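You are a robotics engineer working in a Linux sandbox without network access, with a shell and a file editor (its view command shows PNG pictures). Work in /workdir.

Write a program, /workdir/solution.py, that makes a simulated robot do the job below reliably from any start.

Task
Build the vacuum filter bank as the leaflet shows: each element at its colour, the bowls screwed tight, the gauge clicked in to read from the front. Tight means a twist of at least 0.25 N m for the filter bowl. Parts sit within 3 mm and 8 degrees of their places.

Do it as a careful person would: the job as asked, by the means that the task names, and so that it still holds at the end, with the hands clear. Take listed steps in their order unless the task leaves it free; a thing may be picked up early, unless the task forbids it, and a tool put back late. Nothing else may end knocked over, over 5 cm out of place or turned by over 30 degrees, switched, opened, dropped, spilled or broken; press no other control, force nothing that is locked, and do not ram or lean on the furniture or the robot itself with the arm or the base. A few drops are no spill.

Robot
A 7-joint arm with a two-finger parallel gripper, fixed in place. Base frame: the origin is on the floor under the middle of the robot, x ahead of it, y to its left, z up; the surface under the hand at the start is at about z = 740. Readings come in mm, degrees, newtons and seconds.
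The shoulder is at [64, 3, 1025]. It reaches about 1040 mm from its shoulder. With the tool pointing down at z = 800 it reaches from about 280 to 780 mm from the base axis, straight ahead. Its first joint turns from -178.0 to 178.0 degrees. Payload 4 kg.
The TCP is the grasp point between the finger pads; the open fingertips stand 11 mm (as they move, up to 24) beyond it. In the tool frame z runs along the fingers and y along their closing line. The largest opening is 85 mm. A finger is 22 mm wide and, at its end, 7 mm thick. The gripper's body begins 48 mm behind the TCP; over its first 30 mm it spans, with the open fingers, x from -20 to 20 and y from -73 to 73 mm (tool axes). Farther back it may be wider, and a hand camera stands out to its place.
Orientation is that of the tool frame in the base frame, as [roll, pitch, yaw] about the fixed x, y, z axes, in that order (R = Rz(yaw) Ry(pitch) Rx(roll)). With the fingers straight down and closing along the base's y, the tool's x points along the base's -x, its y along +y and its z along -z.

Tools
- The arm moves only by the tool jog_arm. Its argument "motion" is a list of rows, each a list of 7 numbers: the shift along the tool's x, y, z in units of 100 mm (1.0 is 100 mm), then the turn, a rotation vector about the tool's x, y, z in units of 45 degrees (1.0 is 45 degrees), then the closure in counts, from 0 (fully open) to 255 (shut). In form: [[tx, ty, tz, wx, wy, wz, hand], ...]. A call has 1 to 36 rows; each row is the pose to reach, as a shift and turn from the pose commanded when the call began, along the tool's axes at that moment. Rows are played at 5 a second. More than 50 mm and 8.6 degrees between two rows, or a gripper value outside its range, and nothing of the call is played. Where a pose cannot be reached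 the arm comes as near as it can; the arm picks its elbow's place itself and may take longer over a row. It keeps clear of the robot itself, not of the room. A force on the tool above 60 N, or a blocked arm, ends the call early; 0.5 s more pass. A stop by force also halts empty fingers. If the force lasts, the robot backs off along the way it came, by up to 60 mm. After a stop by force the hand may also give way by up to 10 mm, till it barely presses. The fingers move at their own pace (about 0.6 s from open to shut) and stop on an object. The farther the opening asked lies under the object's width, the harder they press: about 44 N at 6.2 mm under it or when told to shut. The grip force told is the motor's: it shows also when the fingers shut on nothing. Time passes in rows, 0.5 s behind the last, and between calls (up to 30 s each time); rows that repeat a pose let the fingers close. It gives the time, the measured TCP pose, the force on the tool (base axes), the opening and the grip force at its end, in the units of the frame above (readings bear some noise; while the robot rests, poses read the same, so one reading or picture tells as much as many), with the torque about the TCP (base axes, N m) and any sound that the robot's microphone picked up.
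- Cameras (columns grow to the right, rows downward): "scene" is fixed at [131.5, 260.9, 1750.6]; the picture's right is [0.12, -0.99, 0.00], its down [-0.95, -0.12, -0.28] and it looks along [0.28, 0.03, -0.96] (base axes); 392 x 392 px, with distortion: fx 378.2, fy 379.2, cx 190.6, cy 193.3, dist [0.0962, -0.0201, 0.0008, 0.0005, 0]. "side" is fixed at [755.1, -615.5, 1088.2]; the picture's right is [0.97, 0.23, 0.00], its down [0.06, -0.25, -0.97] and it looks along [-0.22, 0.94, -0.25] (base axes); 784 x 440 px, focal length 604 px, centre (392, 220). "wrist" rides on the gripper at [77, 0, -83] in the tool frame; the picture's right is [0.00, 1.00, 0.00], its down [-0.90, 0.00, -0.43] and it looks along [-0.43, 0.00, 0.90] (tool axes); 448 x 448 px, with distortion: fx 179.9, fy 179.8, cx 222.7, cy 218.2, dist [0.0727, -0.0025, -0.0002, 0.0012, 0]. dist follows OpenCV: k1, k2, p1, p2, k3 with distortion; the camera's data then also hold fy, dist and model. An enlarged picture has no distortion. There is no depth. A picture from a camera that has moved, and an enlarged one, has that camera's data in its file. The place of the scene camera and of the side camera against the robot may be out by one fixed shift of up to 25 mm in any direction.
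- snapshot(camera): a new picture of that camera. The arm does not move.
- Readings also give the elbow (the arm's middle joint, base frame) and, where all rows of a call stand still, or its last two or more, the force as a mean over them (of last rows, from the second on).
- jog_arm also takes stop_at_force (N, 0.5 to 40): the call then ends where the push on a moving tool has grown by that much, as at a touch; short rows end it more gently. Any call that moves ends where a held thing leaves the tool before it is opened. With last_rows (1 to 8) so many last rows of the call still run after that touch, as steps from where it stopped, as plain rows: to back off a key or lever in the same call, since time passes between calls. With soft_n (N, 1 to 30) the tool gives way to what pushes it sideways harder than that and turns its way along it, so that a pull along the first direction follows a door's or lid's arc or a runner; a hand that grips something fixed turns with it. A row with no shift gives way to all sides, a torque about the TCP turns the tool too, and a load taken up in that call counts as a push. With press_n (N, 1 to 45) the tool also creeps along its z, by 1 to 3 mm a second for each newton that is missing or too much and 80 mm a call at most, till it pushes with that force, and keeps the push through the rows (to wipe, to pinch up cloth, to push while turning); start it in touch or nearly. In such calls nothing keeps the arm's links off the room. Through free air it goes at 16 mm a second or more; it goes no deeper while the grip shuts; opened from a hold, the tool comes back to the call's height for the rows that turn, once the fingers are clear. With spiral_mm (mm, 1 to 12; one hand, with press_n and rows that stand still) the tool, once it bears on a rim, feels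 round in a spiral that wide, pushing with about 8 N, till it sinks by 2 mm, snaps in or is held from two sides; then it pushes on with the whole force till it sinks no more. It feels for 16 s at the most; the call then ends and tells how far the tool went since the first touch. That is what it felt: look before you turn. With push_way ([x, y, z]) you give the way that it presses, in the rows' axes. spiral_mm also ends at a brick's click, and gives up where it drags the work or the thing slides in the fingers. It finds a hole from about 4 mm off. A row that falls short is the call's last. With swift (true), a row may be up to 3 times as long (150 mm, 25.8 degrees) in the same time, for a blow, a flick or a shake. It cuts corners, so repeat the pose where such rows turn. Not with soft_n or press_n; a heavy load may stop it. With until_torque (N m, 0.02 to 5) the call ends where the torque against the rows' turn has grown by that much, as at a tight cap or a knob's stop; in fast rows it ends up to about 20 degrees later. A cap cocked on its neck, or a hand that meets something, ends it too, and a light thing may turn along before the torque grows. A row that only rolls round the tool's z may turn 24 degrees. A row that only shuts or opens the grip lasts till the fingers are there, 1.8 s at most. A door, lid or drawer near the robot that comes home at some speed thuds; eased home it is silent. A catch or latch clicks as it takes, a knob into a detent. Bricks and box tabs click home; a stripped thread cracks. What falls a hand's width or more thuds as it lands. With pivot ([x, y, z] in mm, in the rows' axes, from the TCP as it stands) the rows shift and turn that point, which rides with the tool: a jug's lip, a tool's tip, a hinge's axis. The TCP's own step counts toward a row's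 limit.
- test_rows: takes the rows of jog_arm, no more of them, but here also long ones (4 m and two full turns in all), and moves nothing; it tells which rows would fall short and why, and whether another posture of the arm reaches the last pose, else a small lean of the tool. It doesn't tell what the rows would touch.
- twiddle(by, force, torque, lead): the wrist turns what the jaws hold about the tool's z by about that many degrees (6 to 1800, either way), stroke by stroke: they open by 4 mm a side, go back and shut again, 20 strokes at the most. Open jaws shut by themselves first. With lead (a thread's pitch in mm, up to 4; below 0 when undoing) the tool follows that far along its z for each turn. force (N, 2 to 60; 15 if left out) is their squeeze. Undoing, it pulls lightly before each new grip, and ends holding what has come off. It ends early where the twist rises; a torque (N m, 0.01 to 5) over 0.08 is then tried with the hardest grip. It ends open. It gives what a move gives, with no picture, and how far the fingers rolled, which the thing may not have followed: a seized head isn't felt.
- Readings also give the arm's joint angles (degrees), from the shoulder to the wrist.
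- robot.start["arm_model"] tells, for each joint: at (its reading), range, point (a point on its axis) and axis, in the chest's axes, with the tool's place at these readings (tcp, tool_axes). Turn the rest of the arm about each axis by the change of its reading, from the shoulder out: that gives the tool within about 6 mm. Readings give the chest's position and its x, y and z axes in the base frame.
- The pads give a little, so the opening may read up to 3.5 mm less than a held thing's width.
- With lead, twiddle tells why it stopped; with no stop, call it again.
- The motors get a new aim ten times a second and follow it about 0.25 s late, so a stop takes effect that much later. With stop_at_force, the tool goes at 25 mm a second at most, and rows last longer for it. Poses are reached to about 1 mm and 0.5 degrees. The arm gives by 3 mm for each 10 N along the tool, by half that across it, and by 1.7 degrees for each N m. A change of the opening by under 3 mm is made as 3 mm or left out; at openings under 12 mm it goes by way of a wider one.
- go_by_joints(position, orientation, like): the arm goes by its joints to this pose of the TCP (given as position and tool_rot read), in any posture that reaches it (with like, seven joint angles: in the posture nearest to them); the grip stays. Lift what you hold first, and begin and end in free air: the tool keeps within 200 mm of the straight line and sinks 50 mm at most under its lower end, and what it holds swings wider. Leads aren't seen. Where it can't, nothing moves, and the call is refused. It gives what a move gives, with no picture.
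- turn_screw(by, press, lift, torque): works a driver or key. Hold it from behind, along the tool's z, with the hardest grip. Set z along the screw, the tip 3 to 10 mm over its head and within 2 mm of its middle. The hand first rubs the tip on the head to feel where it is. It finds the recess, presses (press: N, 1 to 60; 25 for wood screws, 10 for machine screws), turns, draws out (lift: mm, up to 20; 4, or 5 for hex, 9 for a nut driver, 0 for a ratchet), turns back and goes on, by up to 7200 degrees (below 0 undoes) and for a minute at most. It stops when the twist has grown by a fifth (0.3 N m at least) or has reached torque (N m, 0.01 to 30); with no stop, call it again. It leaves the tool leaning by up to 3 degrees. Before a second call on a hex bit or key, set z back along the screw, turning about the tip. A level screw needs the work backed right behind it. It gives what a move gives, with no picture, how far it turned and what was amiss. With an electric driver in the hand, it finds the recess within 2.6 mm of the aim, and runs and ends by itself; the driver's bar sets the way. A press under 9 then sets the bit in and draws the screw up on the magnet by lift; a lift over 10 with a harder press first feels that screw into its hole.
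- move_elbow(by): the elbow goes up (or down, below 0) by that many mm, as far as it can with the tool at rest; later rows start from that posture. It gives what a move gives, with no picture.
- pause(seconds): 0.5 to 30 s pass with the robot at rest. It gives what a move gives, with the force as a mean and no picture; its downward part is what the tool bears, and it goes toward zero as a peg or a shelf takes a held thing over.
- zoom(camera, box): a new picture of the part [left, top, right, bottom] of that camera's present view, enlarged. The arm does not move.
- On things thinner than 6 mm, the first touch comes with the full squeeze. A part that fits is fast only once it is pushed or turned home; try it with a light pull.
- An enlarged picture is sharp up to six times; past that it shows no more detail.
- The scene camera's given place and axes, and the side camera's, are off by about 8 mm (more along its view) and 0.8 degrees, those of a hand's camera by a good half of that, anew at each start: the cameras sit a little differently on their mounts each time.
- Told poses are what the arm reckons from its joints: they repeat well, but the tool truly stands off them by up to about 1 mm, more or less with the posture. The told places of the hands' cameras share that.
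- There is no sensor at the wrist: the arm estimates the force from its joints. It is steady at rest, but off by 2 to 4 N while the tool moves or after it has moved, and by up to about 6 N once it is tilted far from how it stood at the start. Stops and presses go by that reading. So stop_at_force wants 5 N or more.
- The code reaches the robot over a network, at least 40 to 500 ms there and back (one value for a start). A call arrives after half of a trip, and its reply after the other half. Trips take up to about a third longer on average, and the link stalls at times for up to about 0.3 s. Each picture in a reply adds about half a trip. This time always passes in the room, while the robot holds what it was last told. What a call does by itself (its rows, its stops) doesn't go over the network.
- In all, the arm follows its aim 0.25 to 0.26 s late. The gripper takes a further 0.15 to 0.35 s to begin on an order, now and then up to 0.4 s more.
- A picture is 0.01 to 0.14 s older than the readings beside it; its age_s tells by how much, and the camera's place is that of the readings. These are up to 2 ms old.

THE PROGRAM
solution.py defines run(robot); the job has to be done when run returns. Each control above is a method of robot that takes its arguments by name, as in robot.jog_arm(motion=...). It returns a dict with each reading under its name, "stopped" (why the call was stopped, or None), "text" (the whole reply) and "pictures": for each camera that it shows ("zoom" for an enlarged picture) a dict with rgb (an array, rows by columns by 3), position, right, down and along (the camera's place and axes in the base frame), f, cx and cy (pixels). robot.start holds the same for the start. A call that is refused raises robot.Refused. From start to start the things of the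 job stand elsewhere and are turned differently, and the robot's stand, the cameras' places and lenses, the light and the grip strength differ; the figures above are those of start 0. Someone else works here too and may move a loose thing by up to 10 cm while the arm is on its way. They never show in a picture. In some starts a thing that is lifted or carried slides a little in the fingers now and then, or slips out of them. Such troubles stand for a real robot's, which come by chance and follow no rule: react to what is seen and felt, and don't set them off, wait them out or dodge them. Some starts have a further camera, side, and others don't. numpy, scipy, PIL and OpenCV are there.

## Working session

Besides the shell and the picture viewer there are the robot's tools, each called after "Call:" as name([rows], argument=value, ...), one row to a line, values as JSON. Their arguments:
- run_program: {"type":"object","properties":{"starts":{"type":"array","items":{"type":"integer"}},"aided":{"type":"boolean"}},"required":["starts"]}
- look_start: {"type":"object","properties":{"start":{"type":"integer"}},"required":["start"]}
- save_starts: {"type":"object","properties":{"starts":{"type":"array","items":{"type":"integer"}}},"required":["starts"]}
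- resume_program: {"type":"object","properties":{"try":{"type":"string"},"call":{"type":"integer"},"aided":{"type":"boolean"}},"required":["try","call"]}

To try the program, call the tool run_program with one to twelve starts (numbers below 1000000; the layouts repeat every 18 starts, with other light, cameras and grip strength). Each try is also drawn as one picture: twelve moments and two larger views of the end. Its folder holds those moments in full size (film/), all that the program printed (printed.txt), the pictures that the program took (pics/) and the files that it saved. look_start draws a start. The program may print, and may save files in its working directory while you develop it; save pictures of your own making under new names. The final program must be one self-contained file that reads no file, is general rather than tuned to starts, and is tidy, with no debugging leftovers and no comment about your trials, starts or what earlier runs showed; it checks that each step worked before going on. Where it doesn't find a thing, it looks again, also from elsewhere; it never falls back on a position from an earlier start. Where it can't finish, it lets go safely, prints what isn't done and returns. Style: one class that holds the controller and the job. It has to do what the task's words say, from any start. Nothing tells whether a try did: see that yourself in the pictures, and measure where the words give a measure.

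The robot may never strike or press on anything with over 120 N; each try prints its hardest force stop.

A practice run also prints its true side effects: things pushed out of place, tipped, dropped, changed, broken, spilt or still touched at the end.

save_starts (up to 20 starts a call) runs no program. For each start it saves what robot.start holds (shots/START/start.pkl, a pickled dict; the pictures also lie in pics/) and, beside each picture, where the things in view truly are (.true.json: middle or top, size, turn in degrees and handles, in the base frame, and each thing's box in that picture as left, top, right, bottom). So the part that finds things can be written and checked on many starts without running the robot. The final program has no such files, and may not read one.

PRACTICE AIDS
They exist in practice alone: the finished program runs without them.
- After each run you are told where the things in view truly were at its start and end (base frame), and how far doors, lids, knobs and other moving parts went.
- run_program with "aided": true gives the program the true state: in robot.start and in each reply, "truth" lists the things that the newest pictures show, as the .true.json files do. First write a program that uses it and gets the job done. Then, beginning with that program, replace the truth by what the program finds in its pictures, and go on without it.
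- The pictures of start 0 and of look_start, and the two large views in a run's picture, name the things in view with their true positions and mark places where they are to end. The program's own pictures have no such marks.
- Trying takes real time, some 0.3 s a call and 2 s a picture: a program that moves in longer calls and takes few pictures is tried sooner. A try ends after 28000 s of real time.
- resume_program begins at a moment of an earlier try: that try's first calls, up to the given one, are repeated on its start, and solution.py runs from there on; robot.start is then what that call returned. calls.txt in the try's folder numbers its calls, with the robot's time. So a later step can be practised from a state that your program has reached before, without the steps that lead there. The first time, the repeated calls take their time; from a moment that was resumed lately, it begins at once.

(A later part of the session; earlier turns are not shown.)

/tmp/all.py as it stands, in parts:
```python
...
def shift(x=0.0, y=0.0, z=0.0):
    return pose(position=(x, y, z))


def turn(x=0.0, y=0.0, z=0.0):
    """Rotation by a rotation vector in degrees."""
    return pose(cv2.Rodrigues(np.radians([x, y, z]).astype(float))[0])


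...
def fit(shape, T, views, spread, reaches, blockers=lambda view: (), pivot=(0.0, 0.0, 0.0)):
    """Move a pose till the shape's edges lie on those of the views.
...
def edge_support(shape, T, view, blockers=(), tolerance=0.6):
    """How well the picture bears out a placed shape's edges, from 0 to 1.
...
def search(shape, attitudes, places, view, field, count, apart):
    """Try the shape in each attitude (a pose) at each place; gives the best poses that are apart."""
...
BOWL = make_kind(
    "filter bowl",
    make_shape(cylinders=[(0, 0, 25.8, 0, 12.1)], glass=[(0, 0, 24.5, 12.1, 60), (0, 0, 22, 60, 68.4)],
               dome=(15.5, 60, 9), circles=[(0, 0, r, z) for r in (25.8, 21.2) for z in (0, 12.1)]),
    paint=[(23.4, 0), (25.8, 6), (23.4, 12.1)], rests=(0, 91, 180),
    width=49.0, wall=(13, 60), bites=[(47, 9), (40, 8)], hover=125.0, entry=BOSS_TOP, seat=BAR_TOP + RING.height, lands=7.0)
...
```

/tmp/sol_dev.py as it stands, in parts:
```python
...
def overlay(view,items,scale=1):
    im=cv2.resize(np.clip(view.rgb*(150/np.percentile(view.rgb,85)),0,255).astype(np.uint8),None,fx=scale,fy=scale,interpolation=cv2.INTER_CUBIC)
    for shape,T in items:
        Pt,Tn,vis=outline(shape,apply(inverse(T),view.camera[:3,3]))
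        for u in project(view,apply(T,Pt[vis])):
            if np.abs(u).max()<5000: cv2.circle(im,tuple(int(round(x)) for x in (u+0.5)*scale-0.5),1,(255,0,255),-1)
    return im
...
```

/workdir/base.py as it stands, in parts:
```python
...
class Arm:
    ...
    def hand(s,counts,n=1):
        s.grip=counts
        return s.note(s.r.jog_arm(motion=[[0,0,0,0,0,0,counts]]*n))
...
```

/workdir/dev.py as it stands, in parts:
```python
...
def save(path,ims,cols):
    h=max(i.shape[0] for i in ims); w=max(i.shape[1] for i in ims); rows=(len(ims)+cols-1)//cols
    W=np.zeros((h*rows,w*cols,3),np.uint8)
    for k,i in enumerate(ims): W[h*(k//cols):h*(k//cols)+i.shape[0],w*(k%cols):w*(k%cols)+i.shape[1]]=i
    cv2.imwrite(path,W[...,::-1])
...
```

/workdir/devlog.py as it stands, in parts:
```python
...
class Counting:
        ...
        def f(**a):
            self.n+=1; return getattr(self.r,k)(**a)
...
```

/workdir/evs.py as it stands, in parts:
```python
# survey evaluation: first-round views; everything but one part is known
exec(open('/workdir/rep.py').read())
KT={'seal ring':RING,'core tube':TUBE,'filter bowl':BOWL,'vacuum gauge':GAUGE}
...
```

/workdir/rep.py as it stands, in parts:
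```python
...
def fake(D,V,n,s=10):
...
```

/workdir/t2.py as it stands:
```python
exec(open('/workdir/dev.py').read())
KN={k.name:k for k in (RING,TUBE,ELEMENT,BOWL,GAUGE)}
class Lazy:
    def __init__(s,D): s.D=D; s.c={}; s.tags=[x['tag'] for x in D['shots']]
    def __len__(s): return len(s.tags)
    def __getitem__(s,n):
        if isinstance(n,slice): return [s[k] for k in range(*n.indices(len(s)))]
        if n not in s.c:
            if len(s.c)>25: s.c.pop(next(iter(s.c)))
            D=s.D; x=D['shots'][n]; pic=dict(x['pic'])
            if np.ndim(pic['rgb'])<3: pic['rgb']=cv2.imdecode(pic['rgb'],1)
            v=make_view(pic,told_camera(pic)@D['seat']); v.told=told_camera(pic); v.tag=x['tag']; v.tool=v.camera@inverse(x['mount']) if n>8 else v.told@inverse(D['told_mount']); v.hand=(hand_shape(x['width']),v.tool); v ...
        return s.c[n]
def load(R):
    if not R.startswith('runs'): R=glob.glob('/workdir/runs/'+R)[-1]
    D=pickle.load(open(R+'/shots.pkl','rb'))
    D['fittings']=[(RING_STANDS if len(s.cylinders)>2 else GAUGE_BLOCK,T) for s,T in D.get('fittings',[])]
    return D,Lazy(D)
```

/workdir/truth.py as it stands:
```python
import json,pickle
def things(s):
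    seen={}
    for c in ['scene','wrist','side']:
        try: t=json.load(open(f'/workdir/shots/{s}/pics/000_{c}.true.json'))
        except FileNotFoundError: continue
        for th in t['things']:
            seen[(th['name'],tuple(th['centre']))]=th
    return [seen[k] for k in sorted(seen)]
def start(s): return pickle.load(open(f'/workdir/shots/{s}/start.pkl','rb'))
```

View /workdir/v/a.png

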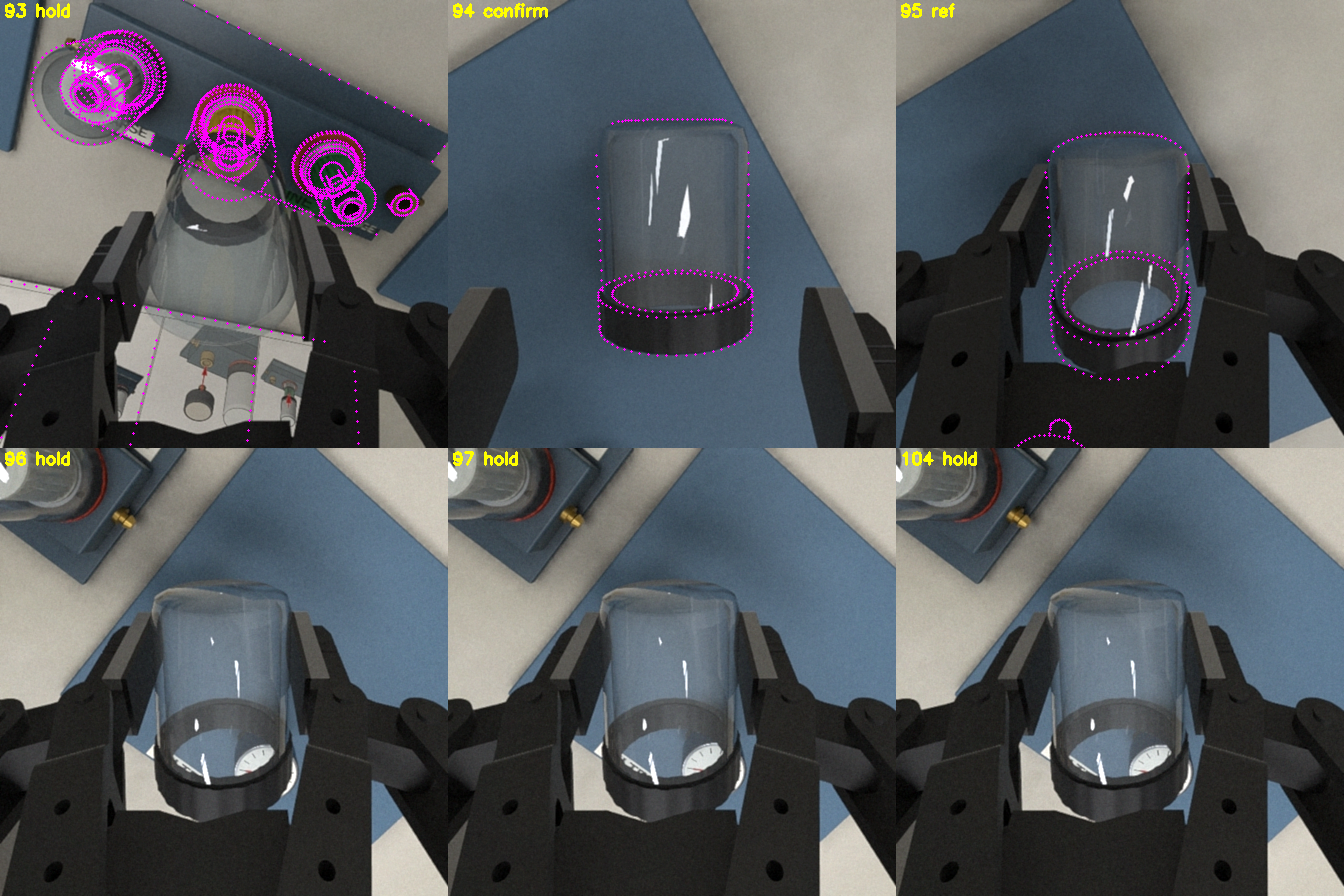

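View /workdir/runs/042_start45/film.png

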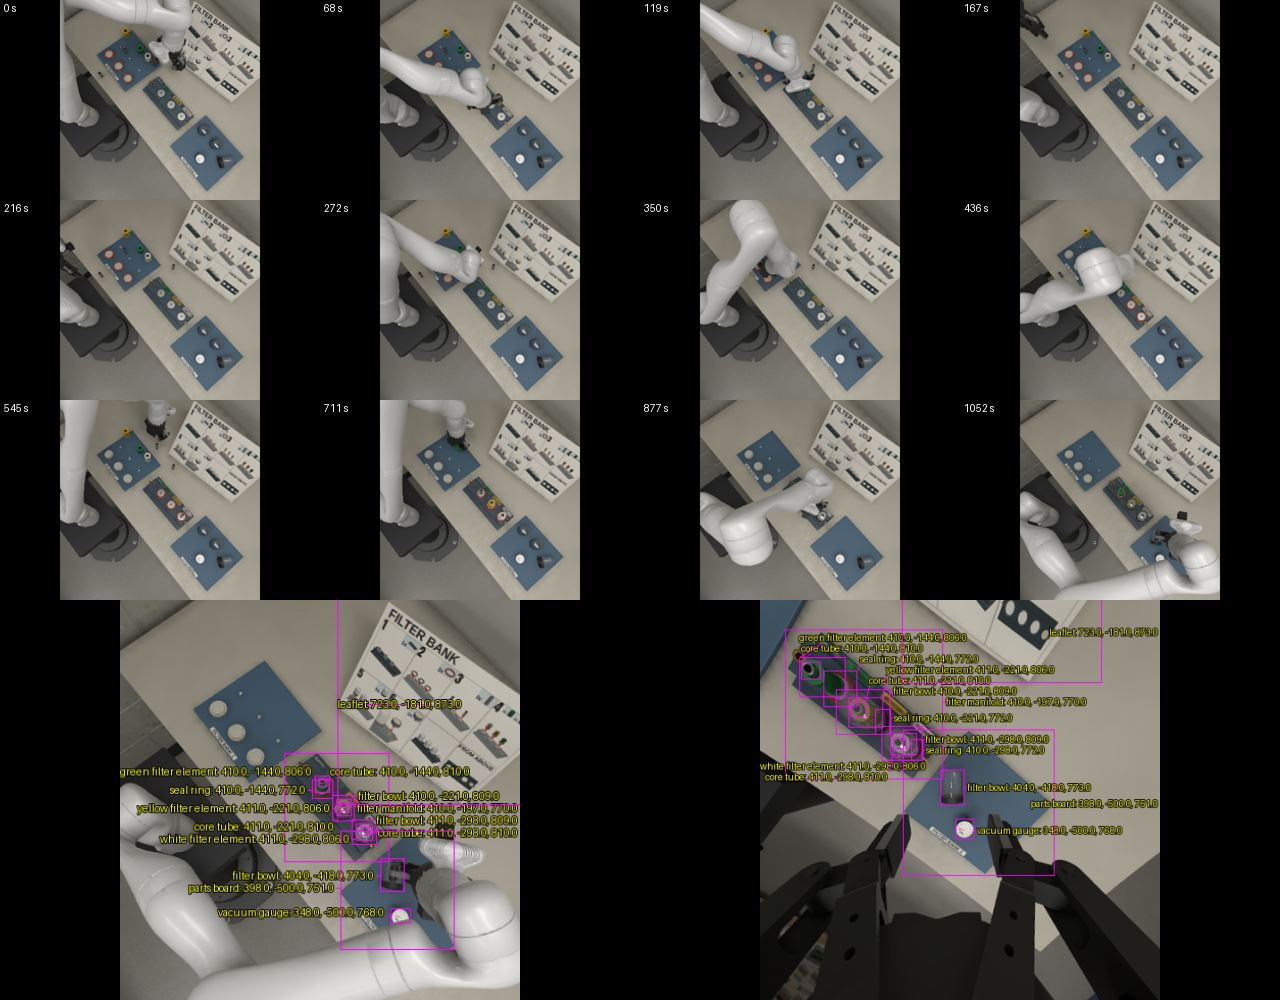

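```bash
cd /workdir && cat rep.py; cat src/50_find.py | sed -n 1,223p
```

```text
exec(open('/workdir/t2.py').read())
exec(open('/workdir/truth.py').read())
import time
def fake(D,V,n,s=10):
    b=FilterBankBuilder(Record(start=start(s),Refused=Exception)); sh=V[n].shot
    b.manifold=sh['manifold']; b.labels=D['labels']; b.boards=[(BOARD,T) for _,T in sh['boards']]; b.fittings=D['fittings'][:len(b.boards)]; b.leaflet=[(LEAFLET,T) for _,T in D['leaflet']]
    b.parts=[Record(kind=KN[k],pose=T,placed=p,done=p,station=None,support=.7,dial_read=False,mishaps=0) for k,T,p in sh['parts']]
    b.mount=sh['mount']; b.n=n
    def look(*a,**k): b.n+=1; return V[b.n-1]
    b.look=look
    return b


# ---------------------------------------------------------------- finding things in pictures

def colour_at(view, points):
    return sample(view.rgb, project(view, points))


def label_colours(view, T):
    """The colour of each station's label, for a manifold at T."""
    eye, colours = apply(inverse(T), view.camera[:3, 3]), []
    for points in map(label_points, STATIONS):
        hidden = hidden_by(MANIFOLD, points, eye)
        colours.append(np.median(colour_at(view, apply(T, points if hidden.all() else points[~hidden])), axis=0))
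    return np.array(colours)


def level_places(view, step, mask=None, z=TABLE_Z):
    """Places on the table, step pixels apart, that the view shows (where a mask is set)."""
    pixels = np.stack(np.meshgrid(np.arange(0, view.size[0], step), np.arange(0, view.size[1], step)), -1)
    pixels = pixels.reshape(-1, 2)
    if mask is not None:
        pixels = pixels[sample(mask.astype(np.float32), pixels) > 0.5]
    places = on_level(view, pixels, z)
    places[:, 2] = TABLE_Z
    distance = np.hypot(places[:, 0], places[:, 1])
    return places[(distance > 240) & (distance < 1020) & (places[:, 0] > -0.35 * distance)]


def find_level(shape, view, places, yaws, lean=np.eye(4), loose=0.01):
    """Poses of a large thing that stands level on the table, the best borne out first: (support, pose)."""
    scale = float(pixels_per_mm(view, places.mean(0))) if len(places) else 1.0
    attitudes, blockers, results = [turn(z=yaw) @ lean for yaw in yaws], [view.hand], []
    for _, T in search(shape, attitudes, places, view, direction_map(view, max(1.5, 3 * scale)), 8, 25.0):
        T = fit(shape, T, [view], (15, 15, loose, 0.01, 0.01, 5), (8, 6, 4, 3, 2), lambda _: blockers)
        results.append((edge_support(shape, T, view, blockers, tolerance=1.5), T))
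    return sorted(results, key=lambda result: -result[0])


def find_manifold(view, least):
    """The manifold's pose in a wide view, with at least that support and a label at each station, or None."""
    step = max(3, int(6 * pixels_per_mm(view, on_level(view, view.size / 2, TABLE_Z))))
    for support, T in find_level(MANIFOLD, view, level_places(view, step), range(0, 360, 5), loose=15.0):
        labels = label_colours(view, T) + 3.0
        bare = colour_at(view, apply(T, [((a + b) / 2, -44, 8) for a, b in zip(STATIONS, STATIONS[1:])])).mean(0) + 3.0
        contrasts = np.linalg.norm(np.log(labels / bare), axis=1)
        if support > least and contrasts.min() > 0.2 and np.ptp(tint(labels), axis=0).min() > 0.3:
            return T
    return None


def calibrate(views, poses, T, blockers):
    """Fit the hand camera's true seat and the manifold's pose T to views of it from several sides.

    poses: the manifold's pose as each view alone shows it.  Gives the seat, in the told camera's frame, and T.
    """
    spread, state = (8, 8, 12, 1, 1, 1, 20, 20, 2, 0.05, 0.05, 5), np.zeros(12)

    def unpack(v):
        return shift(*v[:3]) @ turn(*v[3:6]), shift(*v[6:9]) @ T @ turn(*v[9:])

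    for reach in (1.5, 1.2, 1.0, 0.7):
        matches = [match_edges(MANIFOLD, at, view, blockers(view), reach) for view, at in zip(views, poses)]
        local = [apply(inverse(at), match.points) for match, at in zip(matches, poses)]

        def residuals(step):
            seat, placed = unpack(state + step)
            return np.concatenate([misfit(match, apply(placed, points), match.view.told @ seat)
                                   for match, points in zip(matches, local)])

        for width in (4.0, 1.0, 0.4):
            state = state + robust_step(residuals, np.concatenate([m.weights for m in matches]), spread, state, width)
        seat, placed = unpack(state)
        poses = [placed] * len(views)
        for view in views:
            view.camera = view.told @ seat
    return seat, placed


def ground(points, fixtures):
    """The height of what lies under each point: the table or a fixed thing on it."""
    z = np.full(len(points), TABLE_Z)
    for shape, T in fixtures:
        local = apply(inverse(T), points)[:, :2]
        for low, high in shape.boxes:
            over = np.all((local > low[:2]) & (local < high[:2]), axis=1)
            z[over] = np.maximum(z[over], TABLE_Z + high[2])
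    return z


def tint(colour):
    """A colour's red and blue against its green, whatever its brightness."""
    red, green, blue = np.moveaxis(np.asarray(colour) + 0.02, -1, 0)
    return np.stack([np.log(red / green), np.log(blue / green)], -1)


def part_colour(kind, T, view, blockers=()):
    """The colour that a part at T shows, or None where its coloured surface is out of sight."""
    points = apply(T, kind.paint[~hidden_by(kind.shape, kind.paint, apply(inverse(T), view.camera[:3, 3]))])
    points = points[unhidden(view, points, blockers)] if len(points) else points
    return np.median(colour_at(view, points), axis=0) if len(points) > 5 else None


def station_for(colour, labels):
    """The number of the station whose label has this colour, or a paler one of its hue; None if there is none."""
    white = labels[labels.min(1).argmax()]
    wanted, shown = tint(labels / white), tint(colour / white)
    wanted *= np.clip(wanted @ shown / ((wanted ** 2).sum(1) + 1e-6), 1.0, 3.0)[:, None]
    gaps = np.linalg.norm(shown - wanted, axis=1) / (0.25 + 0.4 * np.linalg.norm(wanted, axis=1))
    k = int(gaps.argmin())
    return k if gaps[k] < 1 and colour.max() > 0.3 * labels[k].max() else None


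def right_colour(kind, colour, labels):
    """Whether a part of that kind can have the colour, in the light that the labels show."""
    if colour is None:
        return kind in (TUBE, GAUGE)
    if kind is ELEMENT:
        return station_for(colour, labels) is not None
    shade = colour / labels[labels.min(1).argmax()]
    if kind is RING:
        return tint(shade)[0] > 0.5
    plain = np.linalg.norm(tint(shade)) < 0.45
    return plain and (shade.mean() < 0.9 if kind is BOWL else shade.mean() > 0.3 if kind is GAUGE else True)


def perforation(T, view, blockers):
    """How plainly the rows of holes of a core tube at T show, from 0 to 1; None where its side does not."""
    eye = apply(inverse(T), view.camera[:3, 3])
    angles = math.atan2(eye[1], eye[0]) + np.radians(np.arange(-50, 51, 5.0))[:, None]
    heights = np.arange(6.0, TUBE.height - 6.0, HOLE_PITCH / 8)
    points = apply(T, np.stack(np.broadcast_arrays(8.0 * np.cos(angles), 8.0 * np.sin(angles), heights), -1))
    pixels, seen = project(view, points), unhidden(view, points.reshape(-1, 3), blockers).reshape(points.shape[:2])
    seen = seen[:, :-8] & seen[:, 4:-4] & seen[:, 8:]
    if seen.mean() < 0.25 or np.linalg.norm(pixels[:, 8:] - pixels[:, :-8], axis=2).mean() < 4.5:
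        return None
    tone = np.log(sample(view.rgb, pixels).mean(2) + 10.0)
    half, full = (np.mean((tone[:, :-8] - other)[seen] ** 2) for other in (tone[:, 4:-4], tone[:, 8:]))
    return float(max(half - full, 0.0) / (half + full + 0.004))


def part_support(kind, T, view, blockers, tolerance=0.5):
    """How well a view bears out a part at T: by its edges and, for a core tube, by its holes."""
    support = edge_support(kind.shape, T, view, blockers, tolerance)
    holes = perforation(T, view, blockers) if kind is TUBE and support > 0.15 else None
    return support if holes is None else support * min(0.3 + 1.5 * holes, 1.25)


def find_parts(kind, view, fixtures, labels, near=None, within=None):
    """Poses in which a view may show a part of that kind, the best borne out first: (support, pose)."""
    scale = float(pixels_per_mm(view, on_level(view, view.size / 2, TABLE_Z)))
    field, blockers, found = direction_map(view, max(1.0, 1.2 * scale)), [view.hand], []
    busy = cv2.blur(np.abs(field[1:-1, 1:-1]), (1 + int(1.3 * kind.width * scale),) * 2) > 0.06
    for tilt in kind.rests:
        rest, level = set_on_origin(kind, turn(y=tilt)) @ turn(y=tilt), tilt % 180 == 0
        step = max(2, round((1.8 if level and kind is TUBE else 2.8) * scale))
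        places = level_places(view, step, busy, TABLE_Z + 4 + apply(rest, kind.middle)[2])
        if near is not None:
            places = places[np.linalg.norm(places[:, :2] - near[:2], axis=1) < within]
        places[:, 2] = ground(places, fixtures)
        count = 1 + int(35 * math.sin(math.radians(tilt))) // (2 if kind.either_way and tilt == 90 else 1)
        attitudes = [turn(z=yaw) @ rest for yaw in np.arange(count) / count * (180 if kind.either_way and tilt == 90 else 360)]
        for _, T in search(kind.shape, attitudes, places, view, field, 5, 0.6 * kind.width):
            rise, lean = (2.0 * scale, 0.01) if level else (0.5, 0.5) if kind is TUBE else (2.0 * scale, 4.0)
            T = fit(kind.shape, T, [view], (4, 4, rise, lean, lean, 6), (3, 2, 1.5, 1), lambda _: blockers, kind.middle)
            if right_colour(kind, part_colour(kind, T, view, blockers), labels):
                found.append((part_support(kind, T, view, blockers, 0.6) * (1 - tilt / 900), T))
    return sorted(found, key=lambda result: -result[0])


def at_true_height(kind, T, views, blockers):
    """A pose seen in the first view, slid along its line of sight to where the views bear it out best."""
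    sight = views[0].camera[:3, 3] - middle_of(kind, T)
    poses = [shift(*(rise * sight / sight[2])) @ T for rise in range(-12, 50, 2)]
    return max(poses, key=lambda P: sum(part_support(kind, P, view, blockers(view), 1.0) for view in views))


def at_rest(kind, T):
    """A pose turned about the part's middle to stand upright or to lie level; None if it is far from both."""
    axis, middle = T[:3, 2], middle_of(kind, T)
    goal = UP if axis[2] > 0.7 else unit(axis * (1, 1, 0))
    if angle_between(axis, goal) > 15.0 or not (goal is UP or kind in (TUBE, ELEMENT)):
        return None
    return shift(*middle) @ turn(*unit(np.cross(axis, goal)) * angle_between(axis, goal)) @ shift(*-middle) @ T


def settle(kind, T, views, blockers):
    """A part's pose fitted to close views, and its support; one that fits as well at rest is taken to be so."""
    def support(P):
        return float(np.mean([part_support(kind, P, view, blockers(view)) for view in views]))

    def lowest(P):
        return apply(P, kind.skin)[:, 2].min() - TABLE_Z

    def refit(P, rise):
        spread = (2, 2, rise, 0.001, 0.001, 0.001 if P[2, 2] > 0.7 else 4.0)
        return fit(kind.shape, P, views, spread, (2, 1.5, 1, 0.7, 0.6), blockers, kind.middle)

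    free = fit(kind.shape, T, views, (5, 5, 8, 12, 12, 12), (3, 2, 1.5, 1, 0.7, 0.6), blockers, kind.middle)
    if kind.either_way and free[2, 2] < 0:
        free = free @ kind.other_way
    choices = [(0.0, free)]
    for P in [refit(P, 3.0) for P in (at_rest(kind, free), at_rest(kind, T)) if P is not None]:
        bonus = 0.02 + 0.05 * (angle_between(P[:3, 2], free[:3, 2]) < 2.5)
        gap = min((level - lowest(P) for level in (0.0, BOARD_TOP, STAND_TOP)), key=abs)
        choices += [(bonus + 0.06, refit(shift(z=gap) @ P, 0.001))] + [(bonus, P)] * int(abs(gap) > 1.8)
    T = max(choices, key=lambda choice: choice[0] + support(choice[1]) - (lowest(choice[1]) < -1.5))[1]
    return T, support(T)


def read_dial(T, view):
    """The gauge's pose with its -y toward the dial's foot, going by the red needle; None if that does not show."""
    angles = np.radians(np.arange(0, 360, 1.0))[:, None]
    radii = np.linspace(5, 12, 15)
    points = apply(T, np.stack([radii * np.cos(angles), radii * np.sin(angles), 0 * angles * radii + GAUGE.height], -1))
    if angle_between(T[:3, 2], view.camera[:3, 3] - T[:3, 3]) > 65 or not unhidden(view, points[:, -1], [view.hand]).all():
        return None
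    redness = tint(colour_at(view, points) + 10.0)[..., 0].mean(1)
    redness -= np.median(redness)
    if redness.max() < 0.15:
        return None
    weights = np.maximum(redness - 0.5 * redness.max(), 0.0)
    return T @ turn(z=math.degrees(np.angle(weights @ np.exp(1j * angles[:, 0]))) - NEEDLE_AT_REST)
```

```bash
cd /workdir && sed -n 350,362p runs/042_start45/calls.txt | cut -c1-260; grep -h "twist by" runs/042_start*/log.txt | python3 -c "
import sys,re,numpy as np
F=[]
for l in sys.stdin:
    m=re.search(r'F \[(.*?)\]',l); f=[float(x) for x in m.group(1).split(',')]; F.append(np.hypot(f[0],f[1]))
print(len(F),np.percentile(F,[50,75,90,99,100]))"; grep -h screwed runs/04[012]_start*/log.txt | awk '{print $NF}' | sort -n | tr '\n' ' '
cat > /tmp/h1.py <<'E'
exec(open('/workdir/rep.py').read())
D,V=load('042_start45')
for n in (95,96):
    v=V[n]; b=fake(D,V,n)
    ih=V[95].shot['hold'][1]
    vv=Record(**{**vars(v),'camera':b.mount,'hand':(v.hand[0],np.eye(4))})
    print(n,np.round(ih[:3,3],1),np.round(ih[:3,2],2),edge_support(BOWL.shape,ih,vv,[vv.hand],0.35),edge_support(BOWL.shape,ih,vv,[vv.hand],0.5))
    ims=[overlay(vv,[(BOWL.shape,ih)],2)]
    best=[]
    for sw in (-9,-4,0,4,9):
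        T=ih@shift(z=47)@turn(y=sw)@shift(z=-47)
        T=fit(BOWL.shape,T,[vv],(3,.25,3,.3,5,.3),(2.5,1.5,1,.7,.5),lambda _:[vv.hand],(0,0,47))
        s=edge_support(BOWL.shape,T,vv,[vv.hand],0.35); print(sw,round(s,2),np.round(T[:3,3],1),np.round(T[:3,2],2)); best.append((s,T))
    ims.append(overlay(vv,[(BOWL.shape,max(best,key=lambda r:r[0])[1])],2))
save('/workdir/v/a.png',ims,2)
E
python3 /tmp/h1.py
```

```text
350 950.6 s jog_arm
351 954.0 s jog_arm
352 955.5 s jog_arm
353 958.9 s jog_arm
354 961.9 s jog_arm
355 963.3 s jog_arm
356 970.6 s jog_arm
357 976.5 s jog_arm
358 977.9 s jog_arm
359 979.2 s jog_arm
360 980.2 s jog_arm
361 981.5 s jog_arm
362 983.9 s jog_arm
251 [ 3.53411941  5.5592264   7.10211236 12.24848863 17.11636644]
1084.3 1084.6 1085.6999999999998 1085.7 1086 1086 1086.1 1086.1999999999998 1086.4 1086.6000000000001 1086.7 1087 1087.0 1087.3 1087.3999999999999 1087.5 1087.6000000000001 1087.8 1088 1088 1088 1088 1088 1088 1088.6 1088.7000000000003 1088.8 1088.8999999999999 1088.9 1089 1089 1089 1089 1089.5 1090 1090 1091 1091 1091.1 1091.7000000000003 1092 1092 1092 1092.1999999999998 1092.2 1092.5 1093 1093 1093.0 1093.8 1094.0 1094.3000000000002 1095 1096 1096 1097 1097 1098 1098 1098 1100.0 1102 1102.4 1103 1103.7 1104 1105.5 1105.6 1110.2 1111.7 1116.1000000000001 1125 1209.1000000000004 1243.8 1292 1315.3999999999999 95 [-45.6   0.1   0.8] [0.97 0.   0.26] 0.3257058634681418 0.35067041042929564
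-9 0.26 [-48.8  -0.    7.1] [0.99 0.   0.13]
-4 0.41 [-46.   -0.1   1.7] [0.97 0.   0.26]
0 0.41 [-45.7  -0.1   1. ] [0.96 0.   0.27]
4 0.3 [-47.3   0.1   0.7] [0.95 0.   0.32]
9 0.27 [-43.7   0.   -6.2] [0.92 0.   0.4 ]
96 [-45.6   0.1   0.8] [0.97 0.   0.26] 0.2961566756480997 0.3246412679318032
-9 0.33 [-48.5   0.1   6.3] [0.98 0.   0.21]
-4 0.28 [-47.8   0.    5.1] [0.98 0.   0.18]
0 0.36 [-46.3   0.    1.6] [0.96 0.   0.26]
4 0.36 [-46.3   0.    1.5] [0.96 0.   0.27]
9 0.18 [-44.5   0.1  -5.1] [0.93 0.   0.37]
```

```bash
cd /workdir && grep -n "screwed True 1[23]" runs/04[012]_start*/log.txt | while IFS=: read f n rest; do echo "== $f $rest"; sed -n "$((n-16)),${n}p" $f | grep "twist by\|lower" | sed 's/ rot \[[^]]*\]//; s/ q \[.*\(, [-0-9]*\)\]/ q7\1/' | cut -c1-190; done
```

```text
== runs/042_start45/log.txt [ 980 c360 #93] screwed True 1292
[ 877 c326 #93] lower filter bowl calls 3 at [-0.1, -0.5, -5.3]
[ 894 c332 #93] twist by 280 step 8 -> 279.7 False T0 0.08 p [412.5, -220.5, 839.8] F [3.1, 1.1, 10.2] T [0.02, -0.2, 0.09] w 48.4 27.5 q7, -167
[ 912 c338 #93] twist by 280 step 8 -> 279.9 False T0 0.15 p [411.3, -220.6, 834.8] F [4.9, 1.1, 7.8] T [0.04, -0.15, 0.26] w 49.2 27.7 q7, -164
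[ 930 c344 #93] twist by 280 step 8 -> 279.8 False T0 0.02 p [411.5, -220.6, 833.5] F [8.8, 2.6, 10.4] T [0.0, -0.01, 0.1] w 49.2 28.1 q7, -166
[ 943 c349 #93] twist by 141 step 8 -> 140.4 False T0 0.14 p [410.0, -220.0, 832.7] F [5.7, 8.9, 8.7] T [-0.04, -0.26, 0.16] w 48.8 27.3 q7, -60
[ 951 c350 #93] twist by 100 step 3 -> 100.1 False T0 0.16 p [410.4, -220.4, 832.1] F [4.4, 9.1, 7.4] T [0.34, -0.13, 0.0] w 48.8 28.3 q7, -145
[ 954 c351 #93] twist by 40 step 3 -> 39.2 False T0 0.00 p [410.2, -220.8, 831.9] F [3.1, 9.3, 10.7] T [0.27, 0.03, 0.22] w 48.8 27.8 q7, -175
[ 971 c356 #93] twist by 100 step 3 -> 99.3 False T0 0.05 p [404.0, -220.5, 832.2] F [4.8, 4.5, 7.3] T [-0.03, -0.06, 0.22] w 49.2 27.9 q7, -23
[ 976 c357 #93] twist by 100 step 3 -> 73.4 True T0 0.22 p [407.9, -215.3, 831.5] F [0.3, 0.0, 0.5] T [-0.22, 0.17, -0.14] w 49.2 27.8 q7, -88
[ 980 c360 #93] twist by 100 step 3 -> 1.4 True T0 0.22 p [408.1, -215.6, 831.6] F [0.0, 1.2, 0.8] T [-0.26, -0.4, -0.14] w 49.2 28.1 q7, -89
```

View /workdir/v/a.png

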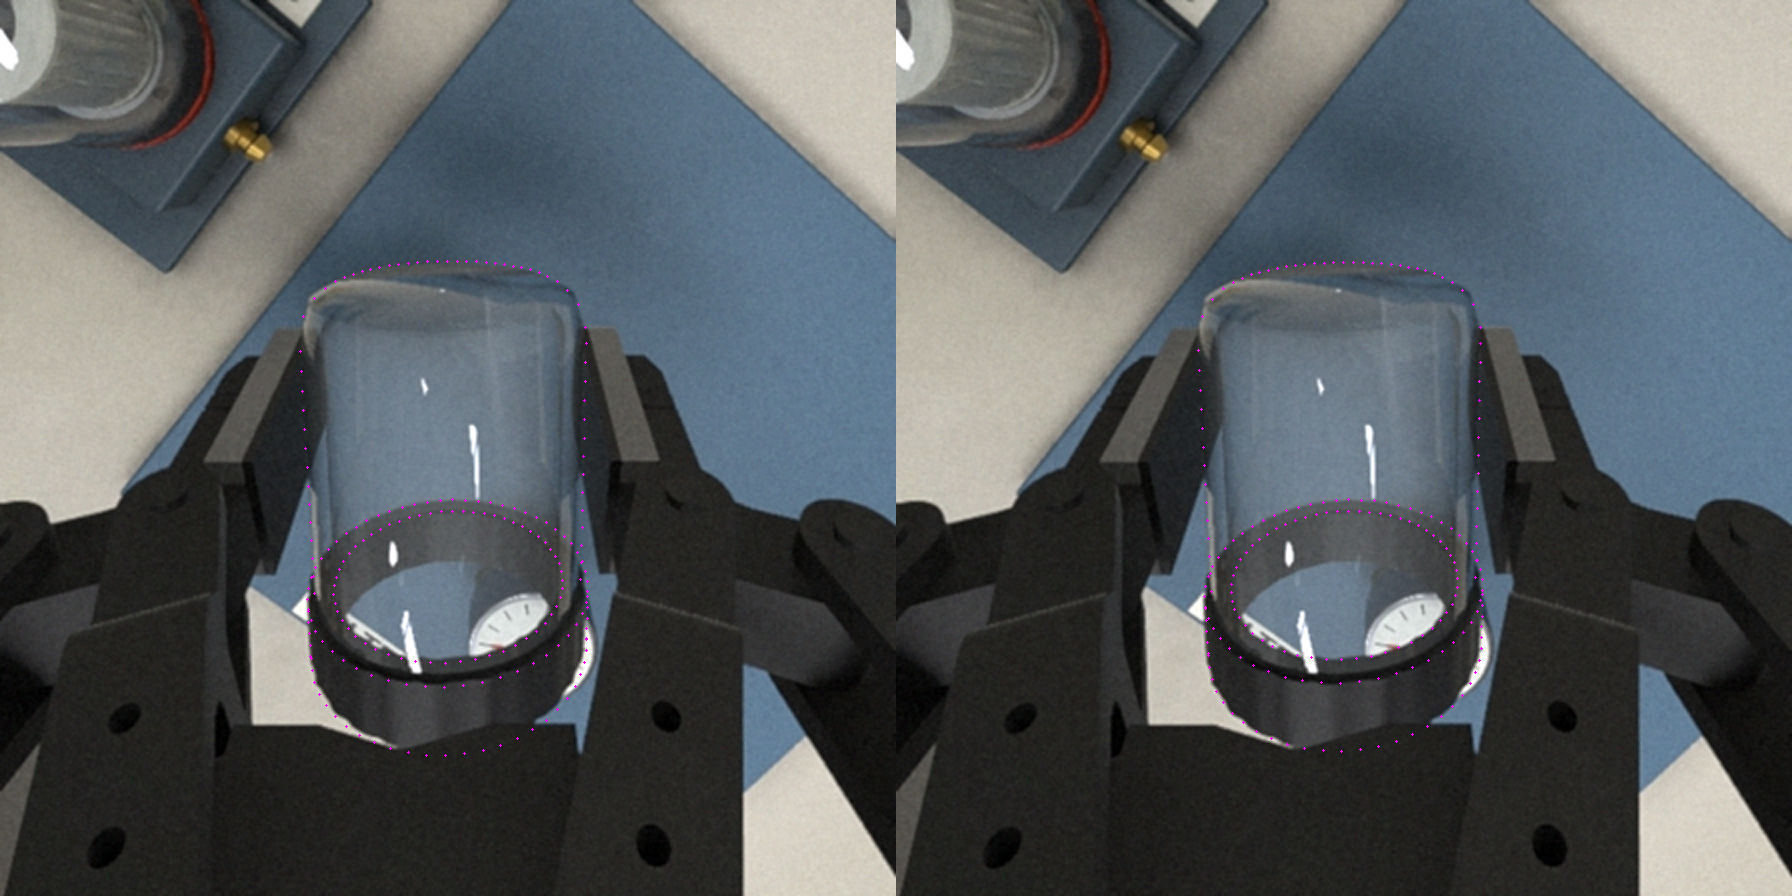

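```bash
cd /workdir && grep -n "screwed.* 1[23][0-9][0-9]" runs/04[012]_start*/log.txt | cut -c1-150; for s in 18 22 32 36 39 40 41 38; do echo "== $s"; grep -B4 -A6 "is not where it was" runs/042_start$s/log.txt | grep "grip \|confirm\|examine\|TROUBLE" | cut -c1-150; done
```

```text
runs/040_start6/log.txt:160:[ 926 c341 #94] screwed 1209.1000000000004
runs/041_start20/log.txt:192:[1077 c399 #94] screwed 1315.3999999999999
runs/041_start33/log.txt:158:[ 900 c333 #86] screwed 1243.8
runs/042_start45/log.txt:176:[ 980 c360 #93] screwed True 1292
== 18
[ 504 c203 #70] grip filter element at [408. 395. 748.] stance [49, 526, 792, 0, 0, 4] lean 0 w 32.9 True 0.1s
[ 509 c205 #71] confirm 0.09 [0.0, 0.0, 0.0]
[ 509 c205 #71] !! TROUBLE in install : the filter element is not where it was
[ 516 c210 #73] examine filter element [397. 361. 756.] -> None
[ 523 c214 #75] examine filter element [420. 313. 787.] -> None
[ 533 c218 #77] examine filter element [229. 384. 775.] -> None
[ 556 c228 #82] examine filter element [427. 383. 756.] -> ([428.9, 382.3, 760.1], 'tilt', 77.8, 0.7, 0, False, False)
[ 838 c338 #102] grip filter bowl at [707.   9. 773.] stance [3, 685, 785, -1, 1, 35] lean 90 w 49.0 False 0.1s
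[ 843 c340 #103] confirm 0.1 [0.0, 0.0, 0.0]
[ 843 c340 #103] !! TROUBLE in install : the filter bowl is not where it was
[ 854 c347 #106] examine filter bowl [718.  51. 773.] -> ([718.1, 50.9, 772.9], 'tilt', 91.1, 0.61, None, False, False)
[ 854 c347 #106] grip filter bowl at [831. -17. 774.] stance [-4, 739, 783, 25, -19, 54] lean 60 w 49.0 False 0.1s
[ 862 c349 #107] confirm 0.44 [0.5, 0.1, -0.0]
== 22
[ 675 c263 #92] grip filter element at [346. 546. 748.] stance [62, 617, 792, 0, 0, 6] lean 0 w 32.9 True 0.2s
[ 680 c265 #93] confirm 0.1 [0.0, 0.0, 0.0]
[ 680 c265 #93] !! TROUBLE in install : the filter element is not where it was
[ 690 c272 #96] examine filter element [370. 523. 755.] -> ([369.9, 523.3, 756.1], 'tilt', 90.0, 0.67, 0, False, False)
[ 690 c272 #96] grip filter element at [385. 508. 756.] stance [61, 612, 769, -14, 4, 74] lean 75 w 32.9 False 0.3s
[ 697 c274 #97] confirm 0.7 [-0.2, 0.2, -0.0]
[1158 c456 #124] grip filter bowl at [625. 263. 774.] stance [22, 578, 783, 18, -26, -146] lean 60 w 49.0 False 2.8s
[1171 c459 #125] confirm 0.08 [0.0, 0.0, 0.0]
[1171 c459 #125] !! TROUBLE in install : the filter bowl is not where it was
[1186 c466 #128] examine filter bowl [626. 221. 774.] -> ([626.7, 220.9, 773.0], 'tilt', 92.0, 0.63, None, False, False)
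[1186 c466 #128] grip filter bowl at [646. 249. 774.] stance [20, 592, 783, 18, -26, -145] lean 60 w 49.0 False 3.7s
[1198 c468 #129] confirm 0.64 [-0.3, 0.3, 0.0]
== 32
[1036 c386 #99] grip filter bowl at [659.  60. 775.] stance [6, 649, 785, 0, 2, 9] lean 90 w 49.0 False 0.1s
[1042 c388 #100] confirm 0.07 [0.0, 0.0, 0.0]
[1042 c388 #100] !! TROUBLE in install : the filter bowl is not where it was
[1054 c395 #103] examine filter bowl [700.  44. 774.] -> ([698.9, 44.3, 773.3], 'tilt', 92.3, 0.63, None, False, False)
[1054 c395 #103] grip filter bowl at [666.  34. 775.] stance [4, 653, 785, 0, 2, 12] lean 90 w 49.0 False 0.1s
[1059 c397 #104] confirm 0.73 [1.3, -0.9, -0.0]
== 36
[ 515 c199 #68] grip filter element at [408. 395. 748.] stance [49, 526, 792, 0, 0, -4] lean 0 w 32.9 True 0.1s
[ 520 c201 #69] confirm 0.09 [0.0, 0.0, 0.0]
[ 520 c201 #69] !! TROUBLE in install : the filter element is not where it was
[ 529 c206 #71] examine filter element [396. 362. 756.] -> None
[ 537 c210 #73] examine filter element [229. 385. 775.] -> None
[ 546 c214 #75] examine filter element [286. 327. 774.] -> None
[ 572 c224 #80] examine filter element [426. 384. 756.] -> ([427.4, 382.3, 759.6], 'tilt', 77.8, 0.76, 0, False, False)
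[ 892 c348 #104] grip filter bowl at [707.  10. 775.] stance [3, 685, 786, -1, 1, 35] lean 90 w 49.0 False 0.1s
[ 897 c350 #105] confirm 0.06 [0.0, 0.0, 0.0]
[ 897 c350 #105] !! TROUBLE in install : the filter bowl is not where it was
[ 909 c357 #108] examine filter bowl [719.  52. 774.] -> ([718.1, 51.6, 773.1], 'tilt', 91.6, 0.66, None, False, False)
[ 909 c357 #108] grip filter bowl at [832. -17. 774.] stance [-4, 739, 783, 25, -18, 54] lean 60 w 49.0 False 0.1s
[ 915 c359 #109] confirm 0.51 [0.8, 0.6, -0.0]
== 39
[ 964 c370 #100] grip filter bowl at [684. 211. 774.] stance [16, 692, 785, -9, -11, -38] lean 105 w 49.0 False 0.1s
[ 967 c372 #101] confirm 0.15 [0.0, 0.0, 0.0]
[ 967 c372 #101] !! TROUBLE in install : the filter bowl is not where it was
[ 979 c379 #104] examine filter bowl [706. 173. 773.] -> ([705.8, 173.4, 772.7], 'tilt', 91.4, 0.59, None, False, False)
[ 979 c379 #104] grip filter bowl at [674. 186. 774.] stance [14, 679, 785, 1, 1, -35] lean 90 w 49.0 False 0.1s
[ 985 c381 #105] confirm 0.57 [0.3, 0.4, -0.0]
== 40
[1158 c424 #114] grip filter bowl at [626. 263. 774.] stance [22, 579, 783, 17, -26, -147] lean 60 w 49.0 False 3.2s
[1172 c427 #115] confirm 0.06 [0.0, 0.0, 0.0]
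[1172 c427 #115] !! TROUBLE in install : the filter bowl is not where it was
[1189 c434 #118] examine filter bowl [628. 219. 773.] -> ([628.1, 220.0, 772.9], 'tilt', 91.6, 0.64, None, False, False)
[1189 c434 #118] grip filter bowl at [648. 248. 774.] stance [20, 593, 783, 18, -26, -146] lean 60 w 49.0 False 2.9s
[1201 c436 #119] confirm 0.65 [1.7, -0.1, 0.0]
== 41
[1024 c385 #102] grip filter bowl at [674. 223. 774.] stance [24, 618, 783, -24, -20, 130] lean 60 w 49.0 False 0.1s
[1032 c388 #103] confirm 0.11 [0.0, 0.0, 0.0]
[1032 c388 #103] !! TROUBLE in install : the filter bowl is not where it was
[1048 c395 #106] examine filter bowl [631. 216. 774.] -> ([631.5, 216.5, 772.8], 'tilt', 92.0, 0.7, None, False, False)
[1048 c395 #106] grip filter bowl at [662. 200. 774.] stance [22, 599, 783, -25, -20, 130] lean 60 w 49.0 False 0.1s
[1058 c397 #107] confirm 0.69 [-0.8, 0.1, -0.0]
== 38
[ 467 c148 #55] grip core tube at [146. 563. 748.] stance [81, 569, 799, 0, 0, -7] lean 0 w 16.0 True 0.3s
[ 473 c150 #56] confirm 0.29 [0.0, 0.0, 0.0]
[ 473 c150 #56] !! TROUBLE in install : the core tube is not where it was
[ 485 c157 #59] examine core tube [ 36. 505. 773.] -> ([34.7, 505.5, 773.0], 'tilt', 0.0, 0.62, None, False, False)
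[ 500 c161 #61] examine core tube [144. 562. 772.] -> ([143.9, 562.9, 773.0], 'tilt', 0.0, 0.6, None, False, False)
[ 545 c179 #66] grip core tube at [ 35. 505. 748.] stance [93, 506, 799, 0, 0, 6] lean 0 w 16.0 True 0.3s
[ 553 c182 #67] confirm 0.26 [0.0, 0.0, 0.0]
[ 553 c182 #67] !! TROUBLE in install : the core tube is not where it was
[ 565 c189 #70] examine core tube [ 34. 505. 772.] -> ([34.2, 505.9, 773.0], 'tilt', 0.0, 0.61, None, False, False)
[ 565 c189 #70] grip core tube at [144. 563. 748.] stance [82, 569, 799, 0, 0, 6] lean 0 w 16.0 True 0.3s
```

```bash
cd /workdir && ./lg 042_start36 60 522 170 | grep -v "track\|   q \|ref moved\|measure\|hold "
```

```text
[  72 c18 #7] seat [0.1, -1.0, 2.6] [-0.4, -0.0, -0.4] manifold [506.4, 236.1, 739.5] [0.0, -0.1, -48.5]
[  74 c20 #8] jaws 0.28
[  78 c22 #9] leaflet 0.555039350182735 [(array([636., 386.]), -50)]
[  78 c22 #9] survey begins {} None
[ 109 c32 #14] examine seal ring [159. 449. 759.] -> ([160.1, 450.0, 760.5], 'tilt', 0.0, 0.91, None, False, False)
[ 116 c34 #15] unfold
[ 127 c38 #16] examine seal ring [278. 330. 758.] -> ([280.2, 330.0, 760.5], 'tilt', 0.0, 0.93, None, False, False)
[ 137 c42 #18] examine seal ring [220. 390. 759.] -> ([220.1, 390.1, 760.5], 'tilt', 0.0, 0.92, None, False, False)
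[ 151 c46 #20] examine core tube [418. 133. 762.] -> ([418.7, 133.8, 765.0], 'tilt', 0.0, 0.96, None, False, False)
[ 163 c50 #22] examine core tube [292. 401. 771.] -> ([291.2, 400.8, 771.9], 'tilt', 0.5, 1.01, None, False, False)
[ 176 c54 #24] examine core tube [107. 364. 763.] -> ([108.2, 365.2, 765.0], 'tilt', 0.0, 0.83, None, False, False)
[ 192 c58 #26] examine filter element [323. 494. 768.] -> ([323.3, 493.3, 769.0], 'tilt', 0.0, 0.83, 2, False, False)
[ 202 c62 #28] examine filter element [250. 577. 770.] -> ([250.3, 577.5, 769.0], 'tilt', 0.0, 0.8, 1, False, False)
[ 212 c66 #30] examine filter element [409. 394. 764.] -> ([407.6, 395.1, 769.0], 'tilt', 0.0, 0.79, 0, False, False)
[ 232 c70 #32] examine filter bowl [733.  31. 775.] -> ([733.4, 31.7, 773.8], 'tilt', 91.7, 0.65, None, False, False)
[ 242 c74 #34] examine filter bowl [809. -42. 773.] -> ([809.4, -42.4, 773.0], 'tilt', 91.0, 0.72, None, False, False)
[ 253 c78 #36] examine filter bowl [686.  95. 778.] -> ([684.1, 97.8, 782.2], 'tilt', 0.0, 0.65, None, False, False)
[ 276 c82 #38] examine vacuum gauge [669. -38. 763.] -> ([669.9, -36.4, 769.1], 'tilt', 0.0, 0.85, None, False, -43.7)
[ 276 c82 #38] survey: boards [(True, array([267., 437.])), (False, array([705.,  -1.]))] lacking [0, 0, 0, 0, 0]
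[ 276 c82 #38] checkpoint 82 seal ring
[ 276 c82 #38] == install seal ring 0
[ 276 c82 #38] grip seal ring at [160. 450. 758.] stance [74, 470, 778, 30, 10, 19] lean 0.0 w 9.0 True 0.4s
[ 285 c84 #39] confirm 0.91 [0.1, 0.6, -0.0]
[ 318 c100 #42]    ! [438.4, 313.9, 797.1] F [-3.7, 0.0, 0.7] w 43.6 stopped in row 15: TOUCH
[ 320 c102 #43] == install seal ring 1
[ 320 c102 #43] grip seal ring at [280. 330. 758.] stance [60, 410, 778, -29, 14, -26] lean 0.0 w 9.0 True 0.4s
[ 324 c104 #44] confirm 0.9 [0.3, 0.0, -0.0]
[ 363 c124 #48] == install seal ring 2
[ 363 c124 #48] grip seal ring at [220. 390. 758.] stance [72, 432, 778, -30, 12, -21] lean 0.0 w 9.0 True 0.4s
[ 373 c127 #49] confirm 0.9 [0.7, -0.3, -0.0]
[ 409 c146 #53] checkpoint 146 core tube
[ 409 c146 #53] == install core tube 0
[ 409 c146 #53] grip core tube at [419. 134. 740.] stance [20, 383, 791, 0, 0, -5] lean 0 w 16.0 True 0.2s
[ 412 c148 #54] confirm 0.98 [0.6, 0.3, -0.0]
[ 436 c160 #57] lower core tube calls 3 at [-0.3, -0.5, 0.4]
[ 440 c163 #58] == install core tube 1
[ 440 c163 #58] grip core tube at [291. 401. 747.] stance [60, 463, 798, 1, 0, 5] lean 0 w 16.0 True 0.3s
[ 446 c165 #59] confirm 0.94 [1.1, -0.5, -0.0]
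[ 474 c178 #62] lower core tube calls 3 at [0.0, -0.1, 0.7]
[ 478 c181 #63] == install core tube 2
[ 478 c181 #63] grip core tube at [108. 365. 740.] stance [82, 368, 791, 0, 0, 6] lean 0 w 16.0 True 0.2s
[ 486 c184 #64] confirm 0.92 [-0.3, 0.1, -0.0]
[ 512 c196 #67] lower core tube calls 3 at [-0.3, -0.1, 0.4]
[ 515 c199 #68] checkpoint 199 filter element
[ 515 c199 #68] == install filter element 0
[ 515 c199 #68] grip filter element at [408. 395. 748.] stance [49, 526, 792, 0, 0, -4] lean 0 w 32.9 True 0.1s
[ 520 c201 #69] forget filter element
[ 520 c201 #69] confirm 0.09 [0.0, 0.0, 0.0]
[ 520 c201 #69] !! TROUBLE in install : the filter element is not where it was
[ 521 c202 #69] == install filter element 0
[ 521 c202 #69] survey begins {} [407.57356813 395.07681303 740.        ]
```

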